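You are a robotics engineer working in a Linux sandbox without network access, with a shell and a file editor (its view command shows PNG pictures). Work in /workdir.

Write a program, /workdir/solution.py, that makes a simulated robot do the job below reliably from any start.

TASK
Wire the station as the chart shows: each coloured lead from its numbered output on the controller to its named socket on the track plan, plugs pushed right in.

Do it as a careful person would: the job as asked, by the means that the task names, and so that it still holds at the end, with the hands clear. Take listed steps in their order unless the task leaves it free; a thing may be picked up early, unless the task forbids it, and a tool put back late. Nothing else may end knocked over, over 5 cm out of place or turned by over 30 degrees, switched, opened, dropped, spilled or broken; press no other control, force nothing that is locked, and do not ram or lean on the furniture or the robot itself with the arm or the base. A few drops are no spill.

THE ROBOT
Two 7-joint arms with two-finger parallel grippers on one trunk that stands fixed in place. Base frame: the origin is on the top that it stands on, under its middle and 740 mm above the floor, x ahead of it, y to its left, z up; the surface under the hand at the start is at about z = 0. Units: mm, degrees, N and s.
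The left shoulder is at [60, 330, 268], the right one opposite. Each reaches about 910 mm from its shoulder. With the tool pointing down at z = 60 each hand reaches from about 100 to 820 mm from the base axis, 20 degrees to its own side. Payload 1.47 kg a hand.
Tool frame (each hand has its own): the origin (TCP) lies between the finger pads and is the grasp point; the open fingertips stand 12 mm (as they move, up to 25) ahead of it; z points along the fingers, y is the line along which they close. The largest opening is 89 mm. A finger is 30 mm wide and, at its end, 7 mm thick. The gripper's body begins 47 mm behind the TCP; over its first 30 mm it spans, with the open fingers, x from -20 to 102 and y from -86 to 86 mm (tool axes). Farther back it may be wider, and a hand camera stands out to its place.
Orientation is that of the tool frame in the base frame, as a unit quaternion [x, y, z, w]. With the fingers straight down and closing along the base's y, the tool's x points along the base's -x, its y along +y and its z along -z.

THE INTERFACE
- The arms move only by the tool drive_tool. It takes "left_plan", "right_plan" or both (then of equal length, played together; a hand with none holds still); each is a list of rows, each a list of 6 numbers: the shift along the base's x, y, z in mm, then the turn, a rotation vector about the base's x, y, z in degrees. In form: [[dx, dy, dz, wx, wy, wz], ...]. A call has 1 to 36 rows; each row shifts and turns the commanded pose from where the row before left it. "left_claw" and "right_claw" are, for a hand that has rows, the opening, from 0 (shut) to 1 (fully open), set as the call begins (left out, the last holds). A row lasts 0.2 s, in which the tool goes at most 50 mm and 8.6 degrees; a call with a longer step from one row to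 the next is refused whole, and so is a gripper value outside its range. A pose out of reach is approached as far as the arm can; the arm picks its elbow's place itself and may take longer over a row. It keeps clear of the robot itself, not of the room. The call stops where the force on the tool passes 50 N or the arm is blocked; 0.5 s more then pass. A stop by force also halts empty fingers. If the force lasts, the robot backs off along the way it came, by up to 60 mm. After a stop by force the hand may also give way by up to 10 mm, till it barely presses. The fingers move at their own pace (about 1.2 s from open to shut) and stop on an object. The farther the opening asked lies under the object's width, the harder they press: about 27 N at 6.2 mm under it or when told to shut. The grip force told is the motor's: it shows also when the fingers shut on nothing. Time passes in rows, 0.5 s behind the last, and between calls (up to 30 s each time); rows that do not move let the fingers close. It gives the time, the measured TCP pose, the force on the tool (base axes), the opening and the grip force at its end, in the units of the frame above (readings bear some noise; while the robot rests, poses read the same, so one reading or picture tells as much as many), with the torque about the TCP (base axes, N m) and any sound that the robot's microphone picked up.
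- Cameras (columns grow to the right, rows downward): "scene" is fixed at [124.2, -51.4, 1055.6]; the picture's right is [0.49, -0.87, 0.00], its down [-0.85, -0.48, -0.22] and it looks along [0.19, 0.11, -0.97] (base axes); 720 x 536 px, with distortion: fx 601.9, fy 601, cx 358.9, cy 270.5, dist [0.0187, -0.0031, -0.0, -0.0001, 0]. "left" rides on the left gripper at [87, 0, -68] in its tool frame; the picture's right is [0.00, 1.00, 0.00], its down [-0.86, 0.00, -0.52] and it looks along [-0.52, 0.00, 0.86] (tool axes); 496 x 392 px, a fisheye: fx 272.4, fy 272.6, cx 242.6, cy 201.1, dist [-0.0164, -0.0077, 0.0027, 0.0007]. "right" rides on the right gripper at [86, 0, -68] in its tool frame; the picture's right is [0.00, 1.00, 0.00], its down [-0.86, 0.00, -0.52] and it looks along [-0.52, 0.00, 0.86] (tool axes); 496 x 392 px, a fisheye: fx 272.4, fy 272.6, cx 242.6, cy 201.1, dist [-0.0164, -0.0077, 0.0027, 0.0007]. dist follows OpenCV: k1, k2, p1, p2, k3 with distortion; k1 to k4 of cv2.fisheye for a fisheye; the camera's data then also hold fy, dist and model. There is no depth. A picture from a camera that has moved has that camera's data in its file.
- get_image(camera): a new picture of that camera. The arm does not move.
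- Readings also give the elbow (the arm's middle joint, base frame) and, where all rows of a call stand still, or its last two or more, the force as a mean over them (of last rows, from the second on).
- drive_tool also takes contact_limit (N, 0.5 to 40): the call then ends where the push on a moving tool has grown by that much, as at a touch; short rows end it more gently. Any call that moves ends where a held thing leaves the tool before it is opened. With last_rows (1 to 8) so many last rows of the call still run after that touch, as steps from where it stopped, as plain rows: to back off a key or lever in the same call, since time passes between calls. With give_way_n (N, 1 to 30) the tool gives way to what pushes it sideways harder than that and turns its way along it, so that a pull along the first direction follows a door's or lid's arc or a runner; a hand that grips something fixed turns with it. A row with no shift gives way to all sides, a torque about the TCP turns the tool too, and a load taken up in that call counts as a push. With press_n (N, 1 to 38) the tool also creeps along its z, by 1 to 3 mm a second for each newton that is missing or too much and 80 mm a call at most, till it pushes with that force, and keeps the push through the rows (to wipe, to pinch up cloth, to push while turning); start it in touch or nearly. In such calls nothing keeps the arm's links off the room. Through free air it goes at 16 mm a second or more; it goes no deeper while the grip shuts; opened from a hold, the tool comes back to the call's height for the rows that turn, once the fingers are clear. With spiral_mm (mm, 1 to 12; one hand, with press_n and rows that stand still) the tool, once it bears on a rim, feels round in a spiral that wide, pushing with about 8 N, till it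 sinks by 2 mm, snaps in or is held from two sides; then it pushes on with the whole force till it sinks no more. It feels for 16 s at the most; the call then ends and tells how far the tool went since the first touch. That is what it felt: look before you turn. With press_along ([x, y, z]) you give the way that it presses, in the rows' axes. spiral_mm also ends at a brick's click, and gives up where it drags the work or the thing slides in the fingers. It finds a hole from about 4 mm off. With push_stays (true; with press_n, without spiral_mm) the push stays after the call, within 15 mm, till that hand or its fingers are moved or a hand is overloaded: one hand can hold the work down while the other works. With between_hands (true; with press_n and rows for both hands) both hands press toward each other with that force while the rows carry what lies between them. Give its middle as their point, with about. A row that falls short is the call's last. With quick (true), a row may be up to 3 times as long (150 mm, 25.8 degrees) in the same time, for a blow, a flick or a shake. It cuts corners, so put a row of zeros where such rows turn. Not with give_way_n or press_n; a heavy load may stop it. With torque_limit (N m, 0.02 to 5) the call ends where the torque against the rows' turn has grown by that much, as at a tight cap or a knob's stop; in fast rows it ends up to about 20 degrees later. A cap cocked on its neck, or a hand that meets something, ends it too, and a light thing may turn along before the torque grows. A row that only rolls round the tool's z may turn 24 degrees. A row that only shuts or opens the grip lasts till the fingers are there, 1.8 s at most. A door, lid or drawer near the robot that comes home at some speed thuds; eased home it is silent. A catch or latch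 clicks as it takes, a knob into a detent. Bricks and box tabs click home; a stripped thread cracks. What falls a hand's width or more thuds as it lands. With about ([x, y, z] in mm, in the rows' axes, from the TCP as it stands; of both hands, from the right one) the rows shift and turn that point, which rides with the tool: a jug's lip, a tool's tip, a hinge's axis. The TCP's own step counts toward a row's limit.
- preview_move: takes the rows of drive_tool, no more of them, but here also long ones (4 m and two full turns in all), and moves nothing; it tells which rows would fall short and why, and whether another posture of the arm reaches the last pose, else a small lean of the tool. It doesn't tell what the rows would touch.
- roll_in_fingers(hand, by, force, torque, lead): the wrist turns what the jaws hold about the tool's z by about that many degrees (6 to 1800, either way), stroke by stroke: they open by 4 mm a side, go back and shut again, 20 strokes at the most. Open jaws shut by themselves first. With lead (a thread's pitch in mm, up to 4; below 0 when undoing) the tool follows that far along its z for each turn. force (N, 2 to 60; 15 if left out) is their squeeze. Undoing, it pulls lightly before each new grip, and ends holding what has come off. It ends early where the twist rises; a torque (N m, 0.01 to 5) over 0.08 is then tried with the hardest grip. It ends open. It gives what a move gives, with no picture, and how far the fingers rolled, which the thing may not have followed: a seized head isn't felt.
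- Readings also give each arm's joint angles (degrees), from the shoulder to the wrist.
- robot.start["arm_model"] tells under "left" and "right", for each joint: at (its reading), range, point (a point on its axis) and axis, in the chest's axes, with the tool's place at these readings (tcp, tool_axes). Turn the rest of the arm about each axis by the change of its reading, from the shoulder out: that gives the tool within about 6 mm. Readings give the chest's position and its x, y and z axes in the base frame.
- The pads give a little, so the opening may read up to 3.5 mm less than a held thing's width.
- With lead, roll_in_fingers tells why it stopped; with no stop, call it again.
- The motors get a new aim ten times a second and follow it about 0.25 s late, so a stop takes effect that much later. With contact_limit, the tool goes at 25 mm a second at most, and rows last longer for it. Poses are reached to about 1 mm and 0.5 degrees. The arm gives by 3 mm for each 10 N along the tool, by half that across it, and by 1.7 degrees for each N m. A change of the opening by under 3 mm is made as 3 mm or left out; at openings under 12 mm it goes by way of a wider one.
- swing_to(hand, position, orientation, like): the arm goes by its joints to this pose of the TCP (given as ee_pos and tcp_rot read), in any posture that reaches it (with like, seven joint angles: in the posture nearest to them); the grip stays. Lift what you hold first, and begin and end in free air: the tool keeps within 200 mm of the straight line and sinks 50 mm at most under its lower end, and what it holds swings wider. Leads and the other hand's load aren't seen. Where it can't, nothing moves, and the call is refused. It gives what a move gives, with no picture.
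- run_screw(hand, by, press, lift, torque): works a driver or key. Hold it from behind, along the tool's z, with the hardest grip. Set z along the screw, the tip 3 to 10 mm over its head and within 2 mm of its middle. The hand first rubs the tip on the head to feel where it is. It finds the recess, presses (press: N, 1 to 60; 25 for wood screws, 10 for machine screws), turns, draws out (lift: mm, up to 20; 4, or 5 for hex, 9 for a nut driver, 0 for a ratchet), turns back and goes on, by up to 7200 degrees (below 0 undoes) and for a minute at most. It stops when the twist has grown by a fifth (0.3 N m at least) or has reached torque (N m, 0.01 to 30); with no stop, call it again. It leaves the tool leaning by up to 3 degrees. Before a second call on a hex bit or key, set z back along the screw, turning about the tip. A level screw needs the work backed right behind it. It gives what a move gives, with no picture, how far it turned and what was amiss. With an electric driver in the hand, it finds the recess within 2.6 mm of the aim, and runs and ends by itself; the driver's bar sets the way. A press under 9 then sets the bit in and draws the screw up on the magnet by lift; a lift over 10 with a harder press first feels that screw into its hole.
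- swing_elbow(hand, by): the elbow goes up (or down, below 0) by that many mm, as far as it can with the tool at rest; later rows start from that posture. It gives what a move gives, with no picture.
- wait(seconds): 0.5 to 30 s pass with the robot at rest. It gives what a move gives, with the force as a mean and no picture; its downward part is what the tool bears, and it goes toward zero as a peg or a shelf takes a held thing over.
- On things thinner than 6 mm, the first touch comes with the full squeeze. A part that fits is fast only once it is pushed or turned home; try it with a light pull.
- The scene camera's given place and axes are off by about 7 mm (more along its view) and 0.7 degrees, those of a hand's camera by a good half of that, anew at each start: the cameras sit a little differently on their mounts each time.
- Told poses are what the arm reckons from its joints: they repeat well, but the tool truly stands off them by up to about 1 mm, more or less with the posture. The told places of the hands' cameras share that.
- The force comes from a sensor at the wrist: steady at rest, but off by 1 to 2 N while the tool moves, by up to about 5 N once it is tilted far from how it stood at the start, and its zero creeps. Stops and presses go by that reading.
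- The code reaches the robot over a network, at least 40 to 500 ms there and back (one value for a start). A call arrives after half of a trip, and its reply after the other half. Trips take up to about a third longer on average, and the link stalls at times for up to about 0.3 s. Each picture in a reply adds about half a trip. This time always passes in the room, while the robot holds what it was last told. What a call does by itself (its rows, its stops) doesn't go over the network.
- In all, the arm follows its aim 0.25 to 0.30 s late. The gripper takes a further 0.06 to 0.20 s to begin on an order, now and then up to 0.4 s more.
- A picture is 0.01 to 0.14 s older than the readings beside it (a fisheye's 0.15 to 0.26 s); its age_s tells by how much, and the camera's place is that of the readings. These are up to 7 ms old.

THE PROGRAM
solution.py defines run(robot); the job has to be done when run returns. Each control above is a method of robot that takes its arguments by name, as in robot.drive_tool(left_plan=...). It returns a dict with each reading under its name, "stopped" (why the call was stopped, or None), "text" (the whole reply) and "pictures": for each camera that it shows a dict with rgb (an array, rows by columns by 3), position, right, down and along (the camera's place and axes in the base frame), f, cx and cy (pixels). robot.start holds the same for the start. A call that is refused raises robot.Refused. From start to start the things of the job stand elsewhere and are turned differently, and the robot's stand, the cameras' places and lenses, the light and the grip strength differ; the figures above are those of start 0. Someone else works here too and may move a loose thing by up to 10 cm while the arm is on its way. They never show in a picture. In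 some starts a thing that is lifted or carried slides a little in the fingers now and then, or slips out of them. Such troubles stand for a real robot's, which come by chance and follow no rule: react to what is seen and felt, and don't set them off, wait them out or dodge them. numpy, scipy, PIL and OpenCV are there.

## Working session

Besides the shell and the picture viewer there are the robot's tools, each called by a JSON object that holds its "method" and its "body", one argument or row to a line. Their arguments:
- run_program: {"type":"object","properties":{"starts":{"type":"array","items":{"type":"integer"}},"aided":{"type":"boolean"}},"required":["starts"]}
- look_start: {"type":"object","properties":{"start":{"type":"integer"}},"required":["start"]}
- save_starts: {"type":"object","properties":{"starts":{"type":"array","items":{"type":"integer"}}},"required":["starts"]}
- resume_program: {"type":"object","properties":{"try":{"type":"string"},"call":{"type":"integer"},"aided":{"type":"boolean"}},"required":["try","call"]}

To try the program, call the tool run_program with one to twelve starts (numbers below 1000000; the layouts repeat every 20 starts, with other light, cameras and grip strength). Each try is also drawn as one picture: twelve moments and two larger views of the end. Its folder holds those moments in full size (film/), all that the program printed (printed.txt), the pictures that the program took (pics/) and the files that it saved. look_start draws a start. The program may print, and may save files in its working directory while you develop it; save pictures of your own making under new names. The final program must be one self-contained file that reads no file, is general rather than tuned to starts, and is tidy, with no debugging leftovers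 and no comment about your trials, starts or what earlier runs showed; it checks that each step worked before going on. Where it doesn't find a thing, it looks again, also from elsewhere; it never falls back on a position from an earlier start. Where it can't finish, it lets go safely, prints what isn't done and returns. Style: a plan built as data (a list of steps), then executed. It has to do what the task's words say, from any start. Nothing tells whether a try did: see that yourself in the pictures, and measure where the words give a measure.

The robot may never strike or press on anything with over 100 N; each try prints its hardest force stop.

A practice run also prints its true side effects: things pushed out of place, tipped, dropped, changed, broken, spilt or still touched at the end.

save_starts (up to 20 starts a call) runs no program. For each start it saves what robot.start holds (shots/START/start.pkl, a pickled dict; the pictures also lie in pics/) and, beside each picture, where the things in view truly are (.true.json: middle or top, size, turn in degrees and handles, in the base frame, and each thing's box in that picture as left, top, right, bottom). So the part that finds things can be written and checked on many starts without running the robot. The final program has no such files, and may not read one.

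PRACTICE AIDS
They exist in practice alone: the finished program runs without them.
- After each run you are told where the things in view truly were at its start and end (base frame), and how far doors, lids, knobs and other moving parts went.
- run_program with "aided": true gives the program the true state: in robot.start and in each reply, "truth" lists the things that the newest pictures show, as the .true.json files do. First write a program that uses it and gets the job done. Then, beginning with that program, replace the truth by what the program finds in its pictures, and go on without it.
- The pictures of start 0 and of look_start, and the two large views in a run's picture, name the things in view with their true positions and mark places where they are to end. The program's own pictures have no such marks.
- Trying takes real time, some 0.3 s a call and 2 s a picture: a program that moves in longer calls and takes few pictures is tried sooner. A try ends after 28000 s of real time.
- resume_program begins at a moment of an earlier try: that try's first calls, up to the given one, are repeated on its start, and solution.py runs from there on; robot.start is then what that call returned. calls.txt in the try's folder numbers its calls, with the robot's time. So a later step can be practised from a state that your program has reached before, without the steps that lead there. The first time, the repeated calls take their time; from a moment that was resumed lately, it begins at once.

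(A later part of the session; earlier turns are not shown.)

```bash
cd /workdir; awk '/^== white EAST/{p=1} /^== yellow YARD/{c++} p&&c<1' runs/035_start147/trace.txt | tail -12| cut -c1-230; awk '/^== yellow YARD/{p=1} p' runs/035_start147/trace.txt | head -8 | cut -c1-200;  awk '/^== press white EAST/{p=1} /^== green output 5/{if(p)exit} p' runs/035_start147/trace.txt | cut -c1-230
```

```text
    push 3.5 short 12.8 [0.3 0.5] 
   .384 t864 l n=26 {'contact_limit': 9} at 287.0 -11.8 83.0 err -0.5 0.4 32.8/0.5 F -0.3 -0.3 1.0 op 12.0 J [131, -70, -91, 157, -116, 51, -116] stopped in row 6 (left hand): the force on the tool changed by as much as was asked;
    push 9 short 10.8 [-0.3  0.3] 
   .385 t867 l n=24 {'contact_limit': 16} at 287.5 -12.5 75.4 err 0.5 -0.7 25.2/0.3 F -0.2 -1.7 -0.1 op 12.0 J [132, -70, -93, 157, -118, 50, -116] stopped in row 12 (left hand): the force on the tool changed by as much as was ask
    push 16 short 3.2 [0.6 0.3] SNAP
   .386 t870 l n=19 {'contact_limit': 25} at 287.7 -12.6 75.0 err 0.2 -0.1 24.8/0.5 F 0.0 0.1 0.2 op 12.0 J [132, -70, -93, 157, -119, 50, -115] stopped in row 10 (left hand): the force on the tool changed by as much as was asked;
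    push 25 short 2.8 [0.8 0.5] SNAP
   .387 t872 l n=1  at 286.7 -12.7 75.1 err -1.0 -0.1 0.1/0.9 F -1.1 -0.4 -0.5 op 22.8 J [132, -69, -93, 157, -118, 49, -116] 
   .388 t874 l n=5 {'contact_limit': 6} at 275.1 8.1 107.4 err -0.7 0.6 -0.1/0.9 F -0.9 -0.6 -0.7 op 22.8 J [123, -69, -84, 162, -109, 49, -120] 
   .389 t877 l n=6 {'contact_limit': 6} at 274.4 8.4 154.2 err -1.4 0.9 -0.8/0.9 F -1.3 -0.5 -1.3 op 22.8 J [119, -70, -73, 162, -96, 52, -126] 
   .390 t880 l n=11 {'contact_limit': 6} at 274.2 8.2 195.8 err -1.6 0.7 -54.2/1.5 F -1.8 -0.1 -2.1 op 23.2 J [118, -70, -63, 160, -84, 55, -131] stopped in row 7 (left hand): the force on the tool changed by as much as was asked;
  let go at 196 opening 23 NOT SHUT
== yellow YARD
   .391 t882 l swing at 445.0 281.1 220.9 J [82, -53, -59, 140, -55, 73, -132] off 2.4 
   .392 t884 l swing at 371.7 485.5 301.0 J [49, -39, -54, 120, -29, 94, -131] off 1.2 
   .393 t886 r swing at 254.3 -208.3 141.2 J [75, -45, -48, 158, -24, 71, -129] off 1.5 
   .395 r look #59
   .396 t889 r swing at 254.3 -338.0 141.0 J [52, -60, -52, 160, -36, 85, -145] off 1.8 
   .398 r look #60
  plug? yellow 2 [  -5.4 -328.8   18.6] yaw 0.0 pitch -2.3  1.00 0.85
== press white EAST
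r 0.47 s20 k0 | r 0.78 s25 k0 | l 0.94 s20 k0 | r 1.04 s30 k0
   .564 t1271 r swing at 288.7 -15.0 154.6 J [27, -2, 36, 131, -18, 63, -48] off 0.9 
   .565 t1272 r n=1  at 281.4 -2.5 155.3 err -0.0 0.5 0.3/0.3 F 0.0 -0.3 -0.3 op 22.8 J [28, 0, 37, 129, -18, 64, -46] 
   .566 t1277 r n=10 {'contact_limit': 6} at 288.1 -14.6 73.1 err -0.1 0.3 0.7/0.3 F -0.1 0.3 0.9 op 22.8 J [28, 10, 35, 135, -29, 53, -37] 
   .567 t1279 r n=6 {'contact_limit': 6} at 305.8 -45.1 73.8 err -0.4 1.0 0.4/0.3 F -2.2 2.7 -0.4 op 22.8 J [24, 6, 33, 139, -28, 50, -42] 
  comb -1
   .568 t1282 r n=19 {'contact_limit': 3} at 306.8 -45.2 66.9 err 0.6 0.9 18.5/0.3 F -1.5 1.6 0.6 op 22.8 J [25, 7, 33, 139, -29, 49, -40] stopped in row 8 (right hand): the force on the tool changed by as much as was asked; the 
    push 3 short -3.5 [35.5  1. ] SNAP
   .569 t1283 r n=1  at 306.7 -45.6 67.3 err -0.1 -0.4 -0.3/0.1 F -1.7 1.7 0.5 op 22.8 J [24, 7, 33, 139, -29, 49, -41] 
   .570 t1285 r n=8 {'contact_limit': 6} at 289.1 -14.8 66.6 err 0.2 -0.8 -1.0/0.1 F 0.2 -0.6 0.2 op 22.8 J [28, 11, 34, 135, -30, 52, -36] 
   .571 t1286 r n=2 {'contact_limit': 6} at 289.2 -14.8 73.3 err 0.3 -0.8 -0.3/0.1 F 0.1 -0.1 -0.4 op 22.8 J [28, 10, 35, 135, -28, 53, -37] 
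   .572 t1288 r n=1 {'contact_limit': 6} at 288.5 -15.9 72.3 err 0.3 -1.0 -0.1/0.4 F 0.2 -0.3 -0.2 op 22.8 J [27, 9, 35, 135, -28, 52, -37] 
   .573 t1289 r n=2  at 287.9 -14.9 72.4 err -0.1 -1.0 -0.2/0.4 F 0.3 -0.3 0.0 op 22.8 J [27, 9, 35, 135, -28, 52, -37] 
   .574 t1291 r n=1  at 288.1 -14.9 72.4 err 0.1 -1.0 -0.2/0.3 F 0.2 -0.1 0.2 op 12.0 J [27, 9, 35, 135, -28, 52, -37] 
   .575 t1294 r n=18 {'contact_limit': 25} at 287.8 -14.3 71.2 err -0.2 -0.4 22.8/0.7 F -0.3 -0.7 0.8 op 12.0 J [28, 10, 35, 134, -29, 53, -36] stopped in row 10 (right hand): the force on the tool changed by as much as was asked;
    push 25 short 0.8 [-0.7 -0.1] 
   .576 t1295 r n=1  at 288.2 -14.5 71.1 err 0.4 -0.2 -0.1/0.6 F 0.6 -0.1 0.1 op 22.8 J [28, 10, 35, 135, -29, 52, -36] 
   .577 t1298 r n=5 {'contact_limit': 6} at 280.8 -2.6 108.6 err -0.1 -0.5 -0.1/0.9 F 0.3 -0.3 0.0 op 23.2 J [28, 6, 36, 132, -23, 57, -40] 
   .578 t1300 r n=6 {'contact_limit': 6} at 280.4 -2.7 155.0 err -0.5 -0.6 0.0/0.9 F 0.0 0.0 -0.5 op 23.2 J [28, -1, 37, 130, -18, 64, -46] 
   .579 t1304 r n=11 {'contact_limit': 6} at 279.0 -2.5 202.5 err -1.9 -0.4 -47.5/1.3 F -2.6 0.6 -2.9 op 22.8 J [28, -5, 36, 126, -14, 71, -51] stopped in row 7 (right hand): the force on the tool changed by as much as was asked; 
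  let go at 202 opening 23 NOT SHUT
   .580 t1306 r swing at 322.4 -94.7 231.8 J [40, -18, 8, 134, -10, 71, -83] off 0.5 
   .581 t1307 r swing at 322.9 -166.0 232.1 J [52, -30, -19, 142, -6, 71, -115] off 0.9 
   .582 t1310 r swing at 372.0 -484.9 300.4 J [49, -39, -54, 120, -29, 94, -131] off 1.3 
   .583 t1312 l swing at 469.2 663.0 348.3 J [38, -36, -58, 126, -71, 55, -120] off 2.0 
   .584 t1314 l swing at 498.5 643.6 366.3 J [23, -30, -60, 132, -111, 11, -110] off 1.0 
   .585 t1316 l swing at 334.5 215.2 174.7 J [55, -2, -62, 137, -144, -54, -120] off 1.9 
   .587 l look #87
   .588 t1320 l swing at 287.6 197.1 191.7 J [27, -16, -34, 149, -144, -49, -108] off 1.6 
   .589 t1321 l swing at 250.9 205.4 174.4 J [2, -31, -8, 161, -145, -44, -94] off 0.2 
   .591 l look #88
   .592 t1325 l swing at 184.8 122.6 174.7 J [-5, -67, 39, 165, -126, -55, -38] off 2.1 
   .594 l look #89
   .595 t1329 l swing at 184.7 94.7 175.0 J [-21, -84, 58, 149, -124, -71, 6] off 3.2 
   .597 l look #90
   .598 t1333 l swing at 323.5 67.9 432.3 J [-4, -71, 24, 155, -99, -21, -21] off 1.1 
   .599 t1336 l swing at 435.1 343.8 387.5 J [11, -60, -9, 162, -72, 27, -49] off 0.6 
   .600 t1338 l swing at 372.0 485.7 300.3 J [49, -39, -54, 120, -29, 94, -131] off 1.3 
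   .601 t1341 r swing at 485.0 -561.0 263.6 J [47, -37, -64, 131, -54, 54, -125] off 0.7 
   .602 t1343 r swing at 532.9 -502.8 256.9 J [46, -35, -72, 142, -81, 14, -118] off 0.6 
   .603 t1346 r swing at 334.5 -106.4 174.7 J [50, 1, -38, 133, -138, -47, -107] off 1.5 
   .605 r look #91
   .606 t1350 r swing at 250.9 -96.7 174.3 J [35, -24, -3, 152, -150, -30, -56] off 1.0 
   .608 r look #92
   .609 t1354 r swing at 222.5 -45.1 219.0 J [15, -35, 29, 147, -142, -35, -32] off 0.7 
   .610 t1355 r swing at 184.4 -12.3 174.1 J [-5, -46, 61, 143, -134, -40, -8] off 0.6 
   .612 r look #93
   .613 t1360 r swing at 207.9 137.7 274.4 J [12, -39, 58, 146, -69, 2, -53] off 0.8 
   .614 t1363 r swing at 184.2 14.8 174.3 J [29, -31, 55, 150, -7, 44, -94] off 2.4 
   .616 r look #94
  fits {'MAIN': '0.31/0.25', 'output 3': '0.66/0.85', 'LAMPS': '0.56/0.98', 'output 6': '0.50/0.93', 'YARD': '0.53/0.64', 'output 2': '0.53/0.93', 'WEST': '0.27/0.32', 'output 5': '0.15/0.00', 'output 1': '0.70/0.92', 'LOOP': '0.2
  seated? {'MAIN': -2.0, 'output 3': 0.0, 'LAMPS': 0.0, 'output 6': 0.0, 'YARD': 0.5, 'output 2': -0.5, 'WEST': 1.0, 'output 5': inf, 'output 1': -2.0, 'LOOP': 1.0, 'output 7': -1.5, 'SIGNAL': 1.5, 'output 4': 0.5, 'EAST': 1.0}
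== press green output 5
r 2.60 s30 k120 | l 2.68 s30 k120 | r 2.70 s25 k120 | r 2.78 s20 k120
   .617 t1369 r swing at 305.3 18.7 146.2 J [10, -6, 44, 137, 8, 44, 5] off 0.4 
   .618 t1371 r swing at 203.7 8.0 155.4 J [3, -8, 48, 136, 36, 67, 45] off 2.2 
   .619 t1372 r n=1  at 223.5 2.3 155.3 err 0.3 -0.1 0.3/0.1 F 0.0 -0.4 0.2 op 22.8 J [1, -5, 47, 135, 33, 68, 45] 
   .620 t1376 r n=10 {'contact_limit': 6} at 204.5 7.5 84.3 err 0.6 -0.2 1.3/0.1 F 1.0 -1.2 3.2 op 22.8 J [4, 6, 49, 140, 30, 52, 46] 
   .621 t1378 r n=6 {'contact_limit': 6} at 185.9 13.2 85.2 err 16.8 -3.8 1.2/0.3 F 3.3 -2.1 2.2 op 22.8 J [6, 4, 50, 142, 33, 51, 46] stopped in row 6 (right hand): the force on the tool changed by as much as was asked; the 
   .622 t1381 r n=3 {'contact_limit': 6} at 202.2 7.4 82.1 err -1.7 -0.3 -0.9/0.4 F 0.3 -0.5 1.7 op 22.8 J [5, 6, 48, 141, 30, 52, 46] 
   .623 t1382 r n=2  at 204.3 7.6 82.2 err -1.3 -0.3 -1.6/0.4 F 0.0 -0.6 1.0 op 22.8 J [5, 6, 48, 140, 30, 52, 46] 
   .624 t1384 r n=1  at 203.9 7.5 82.5 err -1.7 -0.4 -1.3/0.2 F 0.2 0.0 0.2 op 0.0 J [5, 6, 48, 140, 30, 52, 46] 
   .625 t1386 r n=1  at 204.0 7.6 82.6 err -1.6 -0.3 -1.2/0.2 F 0.3 -0.2 0.4 op 22.8 J [5, 6, 48, 140, 30, 52, 46] 
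   .626 t1388 r n=5 {'contact_limit': 6} at 223.0 2.7 116.8 err -1.9 0.0 -1.7/0.1 F 0.0 -0.3 -0.1 op 22.8 J [3, 1, 47, 137, 31, 60, 45] 
   .627 t1391 r n=4 {'contact_limit': 6} at 223.2 2.3 153.3 err -1.7 -0.4 -1.7/0.1 F 0.3 -0.1 -0.2 op 22.8 J [2, -5, 46, 135, 33, 67, 45] 
   .628 t1396 r n=11 {'contact_limit': 6} at 223.0 3.0 248.0 err -1.9 0.3 -2.0/0.1 F 0.0 -0.5 -0.1 op 22.8 J [3, -14, 41, 126, 34, 85, 48] 
   .629 t1397 r n=1  at 223.0 3.0 247.9 err -1.9 0.3 -2.1/0.2 F 0.0 -0.5 -0.1 op 0.0 J [3, -14, 41, 126, 34, 85, 48] 
  let go at 248 opening 0 
UNSEATED there is no plug between the fingers
```

```bash
cd /workdir/dev; ls; wc -l src/*.py; cat build.sh; cat src/10_base.py src/20_plugs.py
```

```text
ba0.pkl
ba0.py
build.sh
cam.py
charts.pkl
dbg.py
dry.py
e1.py
e2.py
e3.py
e46.py
e47.py
e48.py
e49.py
e50.py
e51.py
e52.py
e53.py
ed.py
g1.py
g2.py
g3.py
g4.py
g5.py
h_fork.py
h_probe.py
h_res.py
h_state.py
h_sweep.py
h_twist.py
inject.py
insp.py
iset.py
kin.py
lib0.py
load.py
mk5.py
mkres.py
mkset.py
mont.py
out53.pkl
set17.pkl
set18.pkl
set52.pkl
sm.py
src
src_v1
src_v2
src_v3
src_v4
src_v4b
src_v5
src_v6
src_v7
state.py
survey5.pkl
t1.py
t10.py
t11.py
t12.py
t13.py
t14.py
t15.py
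t16.py
t17.py
t18.py
t19.py
t2.py
t20.py
t21.py
t22.py
t23.py
t24.py
t25.py
t26.py
t27.py
t28.py
t29.py
t3.py
t30.py
t31.py
t32.py
t33.py
t34.py
t35.py
t36.py
t37.py
t38.py
t39.py
t4.py
t40.py
t41.py
t42.py
t43.py
t44.py
t45.py
t46.py
t47.py
t48.py
t49.py
t4x.py
t5.py
t50.py
t51.py
t52.py
t53.py
t54.py
t55.py
t56.py
t57.py
t58.py
t59.py
t6.py
t7.py
t8.py
t9.py
tr.sh
tr2.sh
  281 src/10_base.py
  235 src/20_plugs.py
   69 src/22_chart.py
  157 src/25_room.py
  156 src/30_arm.py
  111 src/35_route.py
  498 src/50_job.py
 1507 total
#!/bin/bash
cd /workdir/dev; cat src/*.py $@ dbg.py > ../solution.py; python3 -m py_compile ../solution.py && wc -l ../solution.py
import copy
import itertools
from collections import Counter
from contextlib import contextmanager, suppress
from dataclasses import dataclass, replace
from functools import partial

import cv2
import numpy as np
from scipy.optimize import least_squares, linear_sum_assignment
from scipy.spatial.transform import Rotation

SIDE = {"left": 1, "right": -1}
UP = np.array([0.0, 0.0, 1.0])

# The equipment, in mm. Station axes: origin at output 4, x toward the track plan, y to the left.
BOARD_TOP, PLAN_TOP, CONTROLLER_TOP = 12.0, 38.0, 48.0
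OUTPUTS = {f"output {n}": (0, 42 * (4 - n), CONTROLLER_TOP) for n in range(1, 8)}
PLAN_SOCKETS = {name: (x, y, PLAN_TOP) for name, (x, y) in {
    "LAMPS": (177, 105), "WEST": (113, 85), "LOOP": (153, 5), "MAIN": (113, 0),
    "YARD": (181, -85), "EAST": (113, -85), "SIGNAL": (139, -135)}.items()}
SOCKETS = {**OUTPUTS, **PLAN_SOCKETS}
BOARD = (-50, -425, 0), (215, 425, BOARD_TOP)
CONTROLLER = (-35, -152, 0), (30, 152, CONTROLLER_TOP)
TRACK_PLAN = (75, -153, 0), (206, 153, PLAN_TOP)
HALF_BODY, HALF_WIDTH, PIN, SLEEVE = 13.0, 6.0, 10.0, 10.0

# The hand, in tool axes.
CAMERA, FINGERTIP, HALF_FINGER = np.array([87.0, 0, -68]), 25.0, 15.0
OPEN_TIPS = np.array([[15, -51.9, 10.1], [15, 51.9, 10.1]])


class Trouble(Exception):
    """A step did not work."""


class Refusal(Trouble):
    """A move was not begun."""


class Missing(Trouble):
    """The fingers shut where a plug should be, and found none."""


# ---------------------------------------------------------------- geometry

def turn(axis, degrees):
    """The rotation matrix, or an array of them, about the x, y or z axis."""
    cross = np.cross(np.eye(3), np.eye(3)["xyz".index(axis)])
    angle = np.radians(degrees)[..., None, None]
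    return np.eye(3) + np.sin(angle) * cross + (1 - np.cos(angle)) * (cross @ cross)


def unit(vectors):
    return vectors / np.linalg.norm(vectors, axis=-1, keepdims=True)


def wrapped(degrees):
    return (degrees + 180) % 360 - 180


def ramp(values, low, high):
    return np.clip((values - low) / (high - low), 0, 1)


@dataclass
class Pose:
    """A place with axes, or an array of them."""
    at: np.ndarray
    axes: np.ndarray

    def __getitem__(self, index):
        return Pose(self.at[index], self.axes[index])

    @property
    def yaw(self):
        return np.degrees(np.arctan2(-self.axes[0, 1], self.axes[1, 1]))

    @property
    def stance(self):
        return np.r_[self.at, self.yaw, np.degrees(np.arctan2(self.axes[2, 0], -self.axes[2, 2]))]

    def to_base(self, points):
        origin = self.at if self.at.ndim == 1 else self.at[..., None, :]
        return np.asarray(points, float) @ self.axes.swapaxes(-1, -2) + origin

    def to_local(self, points):
        return (np.asarray(points, float) - self.at) @ self.axes

    def within(self, frame):
        return Pose(frame.to_local(self.at), frame.axes.T @ self.axes)

    def step_to(self, other):
        """Shift and rotation vector (degrees) that lead to the other pose."""
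        return np.r_[other.at - self.at, Rotation.from_matrix(other.axes @ self.axes.T).as_rotvec(degrees=True)]

    def stepped(self, step):
        return Pose(self.at + step[:3], Rotation.from_rotvec(step[3:], degrees=True).as_matrix() @ self.axes)


BASE = Pose(np.zeros(3), np.eye(3))


def tool_pose(stance):
    """A stance is x, y, z, yaw, lean: fingers down, camera toward the robot, then leant (camera up) and yawed."""
    stance = np.asarray(stance, float)
    return Pose(stance[..., :3], turn("z", stance[..., 3]) @ turn("y", 180 + stance[..., 4]))


def stance_with(own_point, at, yaw, lean):
    """The stance that puts a point of the tool at a place."""
    return np.r_[at - tool_pose([0, 0, 0, yaw, lean]).to_base(own_point), yaw, lean]


def raised(stance, by):
    return stance + np.multiply.outer(by, [0, 0, 1, 0, 0])


class View:
    """A picture of a hand's fisheye camera. `mount` corrects its told place and axes, `grey` its colours."""

    def __init__(self, picture, tool, opening, mount, grey=np.ones(3)):
        self.picture, self.tool, self.opening, self.grey = picture, tool, opening, grey
        self.rgb = (picture["rgb"] / grey).astype(np.float32)
        told = np.array([picture["right"], picture["down"], picture["along"]], float).T
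        self.camera = Pose(picture["position"] + told @ mount[:3],
                           told @ Rotation.from_rotvec(mount[3:], degrees=True).as_matrix())

    def remounted(self, mount):
        return View(self.picture, self.tool, self.opening, mount, self.grey)

    def within(self, frame):
        """The same view, with its poses in the axes of a frame."""
        view = copy.copy(self)
        view.camera, view.tool = self.camera.within(frame), self.tool.within(frame)
        return view

    def project(self, points):
        p, k = self.picture, self.picture["dist"]
        q = self.camera.to_local(points)
        off_axis = np.hypot(q[..., 0], q[..., 1]) + 1e-9
        angle = np.arctan2(off_axis, q[..., 2])
        scale = angle * np.polyval([k[3], k[2], k[1], k[0], 1], angle ** 2) / off_axis
        return np.stack([p["f"] * q[..., 0] * scale + p["cx"], p["fy"] * q[..., 1] * scale + p["cy"]], -1)

    def scale(self, point):
        """Pixels to the mm at a point."""
        return self.picture["f"] / np.linalg.norm(point - self.camera.at)

    def sample(self, image, points, outside=0):
        """An image of this view, read where a grid of points shows."""
        pixels = self.project(points).astype(np.float32)
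        return cv2.remap(image, pixels[..., 0], pixels[..., 1], cv2.INTER_LINEAR, borderValue=outside)

    def clear(self, things=()):
        """1 where the picture shows the room; 0 on the hand, in the dark corners and on things (their corners)."""
        height, width = self.rgb.shape[:2]
        mask = np.zeros((height, width), np.uint8)
        cv2.circle(mask, (width // 2, height // 2), int(0.55 * width), 1, -1)
        mask[-48:] = 0
        gap, tip = self.opening / 2, FINGERTIP - 13 * (self.opening / 89) ** 3
        parts = (((gap - 1, gap + 9, tip + 2), (gap - 1, gap + 15, -20)), ((gap - 1, gap + 22, -12), (gap + 4, gap + 55, -50)))
        fingers = [self.tool.to_base([(x, side * y, z) for inner, outer, z in part for y in (inner, outer) for x in (-16, 17)])
                   for side in (-1, 1) for part in parts]
        for corners in (*fingers, *things):
            cv2.fillConvexPoly(mask, cv2.convexHull(self.project(corners).astype(np.int32)), 0)
        return mask.astype(np.float32)


def box_corners(centre, half_width, half_height):
    return centre + np.array(list(itertools.product((-1, 1), repeat=3))) * [half_width, half_width, half_height]


def level_grid(centre, half_x, half_y, pitch):
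    """A level grid of points round a centre, x along its rows and y along its columns."""
    xs, ys = (np.arange(-round(half / pitch), round(half / pitch) + 1) * pitch for half in (half_x, half_y))
    return np.stack(np.broadcast_arrays(xs[:, None], ys[None, :], 0.0), -1) + centre


def surface_height(points):
    """The height of what is under points (station axes)."""
    return np.max([high[2] * ((points[..., :2] > low[:2]) & (points[..., :2] < high[:2])).all(-1)
                   for low, high in (BOARD, CONTROLLER, TRACK_PLAN)], 0)


# ---------------------------------------------------------------- finding the station

def socket_likeness(view, grid, pitch, on_plan):
    """How much each grid point looks like a socket: a dark disc on the plan, a rimmed hole on the controller."""
    reach = 11.5 if on_plan else 6.5
    radius = np.linalg.norm(level_grid(np.zeros(3), reach, reach, pitch), axis=-1)
    rim, outside = (0.2, 1.0) if on_plan else (1.0, 0.4)
    top = view.sample(view.rgb.mean(2), grid)
    scores = []
    for hole in (0.0, 0.9):  # the metal in a socket may catch the light
        pattern = np.select([radius < 2.7, radius < 4.0, radius < 8.3], [hole, rim, 0.1 if on_plan else outside], outside)
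        pattern = cv2.GaussianBlur(pattern.astype(np.float32), (0, 0), 0.6 / pitch)
        scores.append(cv2.matchTemplate(top, pattern, cv2.TM_CCOEFF_NORMED))
    score = np.pad(np.maximum(*scores), radius.shape[0] // 2)
    return score * cv2.erode(view.sample(view.clear(), grid), np.ones(radius.shape, np.uint8))


def peaks(score, least, apart):
    """Row and column of each local maximum, the best first."""
    found = np.argwhere((score >= cv2.dilate(score, np.ones((apart, apart), np.uint8))) & (score > least))
    return found[np.argsort(-score[tuple(found.T)])]


def find_station(view):
    """The station's rough pose from the pattern of the plan's sockets, or None."""
    grid = level_grid(np.r_[view.camera.at[:2], PLAN_TOP], 320, 380, 1.0)
    discs = grid[tuple(peaks(socket_likeness(view, grid, 1.0, True), 0.6, 15)[:30].T)]
    pattern = np.array(list(PLAN_SOCKETS.values()), float)
    best, best_count = None, 4.5
    for (a, b), (p, q) in itertools.product(itertools.combinations(pattern, 2), itertools.permutations(discs, 2)):
        span = np.linalg.norm(b - a)
        if span > 150 and abs(np.linalg.norm(q - p) - span) < 0.04 * span:
            axes = turn("z", np.degrees(np.arctan2((q - p)[1], (q - p)[0]) - np.arctan2((b - a)[1], (b - a)[0])))
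            station = Pose((p + q - axes @ (a + b)) / 2, axes)
            misses = np.linalg.norm(station.to_base(pattern)[:, None] - discs, axis=2).min(1)
            count = np.clip(1 - (misses / 8) ** 2, 0, 1).sum()
            if count > best_count:
                best, best_count = station, count
    return best


def spot_socket(view, place, on_plan, within):
    """The middle of the socket that shows near a place, or None."""
    grid = level_grid(place, within + 12, within + 12, 0.25)
    score = socket_likeness(view, grid, 0.25, on_plan)
    score[np.linalg.norm(grid - place, axis=-1) > within] = 0
    best = np.unravel_index(score.argmax(), score.shape)
    return grid[best] if score[best] > 0.65 else None


def spot_fingertips(views):
    """The pixels of the outer corners of the two open fingertips, which stand dark against a changing ground."""
    shades = [np.minimum(shade, 0.75 * np.median(shade)) for shade in (view.rgb.mean(2) for view in views)]
    round_tip = level_grid(np.zeros(3), 17, 17, 0.2)[..., [2, 0, 1]]
    pattern = cv2.GaussianBlur(np.float32(np.sign(level_grid(np.zeros(3), 5, 5, 0.2)[..., :2].max(-1))), (0, 0), 2)
    view, pixels = views[0], []
    for tip in OPEN_TIPS:
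        grid = view.tool.to_base(tip + round_tip * np.sign(tip))
        score = sum(cv2.matchTemplate(view.sample(shade, grid), pattern, cv2.TM_CCOEFF_NORMED) for shade in shades)
        score = np.pad(score, len(pattern) // 2)
        pixels.append(view.project(grid[np.unravel_index(score.argmax(), score.shape)]))
    return np.array(pixels)


def calibrate(views, station):
    """Fit the camera's mount and the station's pose to the fingertips and the sockets in several views."""
    mount, tips = np.zeros(6), spot_fingertips(views)
    for within in (12, 3):
        sights = []
        for view in views:
            spotted = {name: spot_socket(view.remounted(mount), station.to_base(place), name in PLAN_SOCKETS, within)
                       for name, place in SOCKETS.items()}
            spotted = {name: view.remounted(mount).project(at) for name, at in spotted.items() if at is not None}
            if spotted:
                sights.append((view, [SOCKETS[name] for name in spotted], np.array(list(spotted.values()))))

        def moved(values):
            return station.stepped(np.r_[values[6:9], 0, 0, values[9]])

        def misses(values):
            sways = values[10:].reshape(-1, 6) * np.repeat([0.5, 0.1], 3)  # each told pose is a little off
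            pixels = [view.remounted(values[:6] + sway).project(moved(values).to_base(places)) - seen
                      for (view, places, seen), sway in zip(sights, sways)]
            pixels.append(views[0].remounted(values[:6]).project(views[0].tool.to_base(OPEN_TIPS)) - tips)
            return np.r_[np.vstack(pixels).ravel(), values[:3] / 8, values[3:6] / 2, moved(values).at[2], values[10:] * 0.3]

        if sum(len(places) for _, places, _ in sights) < 20:
            raise Trouble("too few sockets show")
        fit = least_squares(misses, np.r_[mount, np.zeros(4 + 6 * len(sights))], loss="soft_l1", f_scale=within / 6)
        mount, station = fit.x[:6], moved(fit.x)
    tip_misses = views[0].remounted(mount).project(views[0].tool.to_base(OPEN_TIPS)) - tips
    if np.percentile(np.abs(fit.fun), 80) > 0.8 or np.abs(tip_misses).max() > 1.5 or abs(station.at[2]) > 1.5:
        raise Trouble("the sockets do not match the station's drawing")
    return mount, station


# ---------------------------------------------------------------- finding plugs

# Hue in degrees, and the saturations from which a pixel begins to count and fully counts.
TINTS = {"red": (3, 0.25, 0.50), "orange": (22, 0.56, 0.72), "yellow": (47, 0.40, 0.65), "green": (123, 0.15, 0.36),
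         "blue": (221, 0.27, 0.46), "purple": (269, 0.16, 0.36)}
COLOURS = (*TINTS, "white")


@dataclass(eq=False)
class Plug:
    """The middle of a plug's body, its yaw (0 with the pin toward the robot) and how steeply the pin points down."""
    centre: np.ndarray
    yaw: float
    pitch: float = 0.0
    score: float = 0.0

    @property
    def frame(self):
        """x runs along the pin, y is level."""
        return tool_pose([*self.centre, self.yaw, -self.pitch])

    def along(self, by):
        return self.centre + np.multiply.outer(by, self.frame.axes[:, 0])

    def changed(self, by):
        """The plug after a change of x, y, z, yaw and pitch."""
        return Plug(self.centre + by[:3], self.yaw + by[3], self.pitch + by[4], self.score)

    def to_base(self, frame):
        return Plug(frame.to_base(self.centre), self.yaw + frame.yaw, self.pitch, self.score)


def distance(plug, other):
    return np.linalg.norm(plug.centre - other.centre)


def board_grey(view, station):
    """The colour of the grey board in a view."""
    spots = station.to_base(level_grid(np.array([85, 0, BOARD_TOP]), 120, 400, 5))
    bare = (np.abs(station.to_local(spots)[..., 1]) > 185) & (view.sample(view.clear(), spots) > 0.99)
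    return np.median(view.sample(view.rgb, spots)[bare], 0) * view.grey if bare.sum() > 200 else view.grey


def colour_likeness(rgb, colour):
    """0 to 1 for each pixel of a picture whose grey board reads 1."""
    rgb = cv2.GaussianBlur(rgb, (0, 0), 0.7)
    hue, saturation, value = cv2.split(cv2.cvtColor(rgb, cv2.COLOR_RGB2HSV))
    if colour == "white":  # paler than the track plan; brighter, or else a little warmer, than glare and metal
        ground = np.clip(cv2.morphologyEx(value, cv2.MORPH_OPEN, np.ones((45, 45), np.uint8)), 0.35, 0.7)
        warmth = rgb @ np.float32([1, 1, -2]) / (value + 0.01) + 0.1 * ramp(value, 1.55, 1.9)
        return ramp(warmth, 0.02, 0.10) * ramp(saturation, 0.19, 0.155) * ramp(value / ground, 1.15, 1.5)
    wanted, low, high = TINTS[colour]
    spread = 9 if wanted < 60 else 20
    off = np.abs(wrapped(hue - wanted))
    return ramp(saturation, low, high) * ramp(off, 1.6 * spread, 0.8 * spread) * ramp(value, 0.12, 0.25)


def visible(view, points):
    """Whether points (station axes) show in a view, hidden neither by the fingers nor by the two boxes."""
    sight = points[:, None] + unit(view.camera.at - points)[:, None] * np.arange(5, 80, 6)[:, None]
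    return (view.sample(view.clear(), points[None])[0] > 0.9) & (sight[..., 2] > surface_height(sight)).all(1)


def thick_spots(view, likeness, near, reach):
    """Points on the lines of sight to whatever has a colour and is thicker than a cord."""
    grid = level_grid(np.r_[near[:2], 25], reach, reach, 1.5)
    thick = cv2.morphologyEx(view.sample(likeness, grid), cv2.MORPH_OPEN, cv2.getStructuringElement(cv2.MORPH_ELLIPSE, (5, 5)))
    spots = cv2.GaussianBlur(thick, (0, 0), 4) - cv2.GaussianBlur(thick, (0, 0), 10)
    return grid[tuple(peaks(spots, 0.1, 11)[:12].T)]


# Places along and beside a plug, with weights that add up to 1 where just the plug and its sleeve have the colour.
PROBES = np.array([(ahead, aside, weight / (len(aheads) * len(asides))) for aheads, asides, weight in (
    ((-10, -5, 0, 5, 10), (-4, 0, 4), 0.75), ((-17, -21, -25), (0,), 0.25), ((-12, -4, 4, 12), (-11, 11), -0.5),
    ((-22, 22), (-7, 7), -0.35), ((21, 25), (-2, 2), -0.25)) for ahead in aheads for aside in asides])


def guess_plug(views, likenesses, view, spot):
    """The plug that best explains a spot of one view in all of them. One that lies flat is preferred."""
    heights = np.arange(6.0, 111, 2)
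    centres = view.camera.at + np.outer((heights - view.camera.at[2]) / (spot - view.camera.at)[2], spot - view.camera.at)
    lifts = heights - surface_height(centres) - HALF_WIDTH
    possible = (lifts > -1) & visible(view, centres)
    if not possible.any():
        return Plug(spot, 0.0)
    centres, lifts = centres[possible], lifts[possible]
    pitches, yaws = (grid.ravel() for grid in np.meshgrid([-25, 0, 25, 50, 75], np.arange(0, 360, 15)))
    axes = tool_pose(np.c_[np.zeros((len(yaws), 3)), yaws, -pitches]).axes[..., 0]
    total, count = 0, 0
    for other, likeness in zip(views, likenesses):
        aside = unit(np.cross(axes, (centres - other.camera.at)[:, None]))
        points = centres[:, None, None] + PROBES[:, :1] * axes[:, None] + PROBES[:, 1:2] * aside[:, :, None]
        scores = other.sample(likeness, points.reshape(-1, len(PROBES), 3)) @ PROBES[:, 2]
        shows = visible(other, centres)[:, None]
        total, count = total + shows * scores.reshape(len(centres), -1), count + shows
    scores = total / count - 0.05 * (lifts[:, None] > 1) - 0.05 * (pitches != 0) - 0.1 * (count < len(views))
    height, direction = np.unravel_index(scores.argmax(), scores.shape)
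    return Plug(centres[height], yaws[direction], pitches[direction], scores.max())


def pixels_round(view, ends, radius):
    """Column and row of the clear pixels that show what lies within a radius of the line between two points."""
    mask = np.zeros(view.rgb.shape[:2], np.uint8)
    cv2.line(mask, *view.project(ends).round().astype(int).tolist(), 1, int(2 * radius * view.scale(ends.mean(0))))
    return np.argwhere(mask * view.clear())[:, ::-1]


def drawn(view, plug, pixels, blur):
    """How much of each pixel the coloured part of a plug covers, with blurred edges."""
    depth = np.full(len(pixels), -np.inf)
    for rings in (((HALF_BODY - 0.3, 5.7), (0.3 - HALF_BODY, 5.7)), ((-HALF_BODY, 3.4), (-HALF_BODY - SLEEVE - 6, 1.4))):
        corners = [(ahead, y, z) for ahead, half in rings for y in (-half, half) for z in (-half, half)]
        corners = view.project(plug.frame.to_base(corners))
        hull = corners[cv2.convexHull(corners.astype(np.float32), returnPoints=False)[:, 0]]
        edges = np.roll(hull, -1, 0) - hull
        inward = np.c_[-edges[:, 1], edges[:, 0]] / np.linalg.norm(edges, axis=1)[:, None]
        depth = np.maximum(depth, (pixels @ inward.T - (hull * inward).sum(1)).min(1))
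    return 0.5 + 0.5 * np.tanh(depth / (2 * blur))


def overlap(expected, seen):
    return np.minimum(expected, seen).sum() / (np.maximum(expected, seen).sum() + 20)


def fit_plug(views, colour, guess, freedom):
    """Fit a plug's outline to views. `freedom` lists the changes by which it may well differ from the guess."""
    def moved(amounts):
        return guess.changed(amounts @ freedom)

    amounts = np.zeros(len(freedom))
    likenesses = [colour_likeness(view.rgb, colour) for view in views]
    for margin, blur in ((9, 2.0), (3.5, 0.0)):
        plug, patches = moved(amounts), []
        for view, likeness in zip(views, likenesses):
            scale = view.scale(plug.centre)
            pixels = pixels_round(view, plug.along([HALF_BODY - 4, -HALF_BODY]), HALF_WIDTH + 1 + margin)
            seen = cv2.GaussianBlur(likeness, (0, 0), blur * scale + 0.3)[pixels[:, 1], pixels[:, 0]]
            patches.append((view, pixels, seen, scale))

        def misses(values):
            return np.concatenate([(drawn(view, moved(values), pixels, 0.5 + 0.6 * blur * scale) - seen) / scale
                                   for view, pixels, seen, scale in patches] + [values])

        amounts = least_squares(lambda values: misses(values - 1), amounts + 1, diff_step=0.01, max_nfev=25).x - 1
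    plug = moved(amounts)
    return replace(plug, score=min(overlap(drawn(view, plug, pixels, 0.5), seen) for view, pixels, seen, _ in patches))


SLIDING, TUMBLING = np.diag([15.0, 15, 8, 30, 20])[[0, 1, 3]], np.diag([15.0, 15, 8, 30, 20])


def settled(plug):
    """A fitted plug, corrected by what the surface or the socket that bears it allows."""
    for socket in SOCKETS.values():
        if plug.pitch > 65 and np.linalg.norm(plug.centre[:2] - socket[:2]) < 5:
            return replace(plug, centre=np.r_[socket[:2], plug.centre[2]], pitch=90.0)
    flat = surface_height(plug.centre) + HALF_WIDTH
    pitch = max(plug.pitch, -np.degrees(np.arcsin(ramp(plug.centre[2] - flat, 0, HALF_BODY))))
    pitch -= np.clip(pitch, -1.5, 1.5)
    height = flat + HALF_BODY * abs(np.sin(np.radians(pitch)))
    if abs(plug.pitch) > 20 or plug.centre[2] > height + 2.5:
        return plug
    return replace(plug, centre=np.r_[plug.centre[:2], height], pitch=pitch)


def find_plugs(views, colour, near, reach, count, known):
    """The likeliest loose plugs of a colour round a point. `known` lists the corners of things to be overlooked."""
    likenesses = [colour_likeness(view.rgb, colour) * view.clear(known) for view in views]
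    guesses = [guess_plug(views, likenesses, view, spot)
               for view, likeness in zip(views, likenesses) for spot in thick_spots(view, likeness, near, reach)]
    found, fitted = [], []
    for guess in sorted(guesses, key=lambda guess: -guess.score):
        if len(found) == count or guess.score < 0.45:
            break
        showing = [view for view in views if visible(view, guess.centre[None])[0]]
        if all(distance(guess, other) > 14 for other in fitted):
            plug = fit_plug(showing, colour, guess, TUMBLING if len(showing) > 1 else SLIDING)
            note("  plug?", colour, len(showing), plug.centre.round(1), "yaw %.1f pitch %.1f  %.2f %.2f" % (plug.yaw, plug.pitch, guess.score, plug.score))
            fitted.append(guess)
            if plug.score > 0.55 and -130 < plug.centre[0] < BOARD[1][0]:  # not on the arms or the chart
                found.append(replace(settled(plug), score=(plug.score + guess.score) / 2))
    return found


def seated_plug(socket, yaw=0.0):
    return Plug(np.array(SOCKETS[socket]) + HALF_BODY * UP, yaw, 90.0)


def colour_evidence(view):
    """For each colour a picture: 1 on that colour, -1 on the ground, 0 where other cords or the hand hide both."""
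    likenesses = {colour: colour_likeness(view.rgb, colour) for colour in COLOURS}
    evidence = {}
    for colour, own in likenesses.items():
        others = cv2.dilate(np.max([likenesses[other] for other in COLOURS if other != colour], 0), np.ones((3, 3)))
        if colour == "white":  # a standing white plug can be told only from dark ground
            own = np.maximum(ramp(view.rgb.max(2), 0.5, 0.85), others)
        evidence[colour] = np.float32((own - (1 - own) * (1 - others)) * view.clear())
    return evidence


def upright_grid(view, centre, half_height, half_width):
    """An upright grid of points, half a mm apart, that faces the camera."""
    across = np.array([UP, unit(np.cross(UP, view.camera.at - centre)), np.zeros(3)])
    return centre + level_grid(np.zeros(3), half_height, half_width, 0.5) @ across


def outline_fits(view, evidence, plug):
    """How well a standing plug's outline fits, from 6 mm lower to 14 higher (rows) and 4 to either side, in half mm."""
    grid = upright_grid(view, plug.centre, 25, 12)
    shape = np.float32(drawn(view, plug, view.project(grid).reshape(-1, 2), 0.1).reshape(grid.shape[:2]))
    outline = shape - cv2.GaussianBlur(shape, (0, 0), 4)
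    seen = view.sample(evidence, upright_grid(view, plug.centre + 4 * UP, 35, 16))
    return cv2.matchTemplate(seen, outline, cv2.TM_CCORR) / np.abs(outline).sum()


def standing_heights(views, plugs):
    """How far over its seat each plug (by colour and socket) shows in low views; infinite if it does not show."""
    heights = np.arange(-2, 9.1, 0.5)
    fits, fills = ({key: [] for key in plugs} for _ in range(2))
    for view in views:
        evidence = colour_evidence(view)
        found = {key: outline_fits(view, evidence[key[0]], plug) for key, plug in plugs.items()
                 if np.linalg.norm(view.camera.at - plug.centre) < 330 and unit(view.camera.at - plug.centre)[2] < 0.8}
        for key, fit in found.items():
            common = sum(found.values())[4:23, 2:-2]  # what all plugs share is the view's own error
            row, column = np.unravel_index(common.argmax(), common.shape)
            fits[key].append(fit[row:row + len(heights), column:column + 5].max(1))
            fills[key].append(view.sample(evidence[key[0]], upright_grid(view, plugs[key].centre + 3 * UP, 8, 4)).clip(0).mean())
    note("  fits", {key[1]: "%.2f/%.2f" % (np.max(fit), np.median(fills[key])) for key, fit in fits.items() if fit})

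    def shows(key):  # cords hide more of a plug on the track plan
        return fits[key] and np.max(fits[key]) > 0.08 and np.median(fills[key]) > (0.2 if key[1] in PLAN_SOCKETS else 0.5)

    return {key: heights[sum(fits[key]).argmax()] if shows(key) else np.inf for key in plugs}
```

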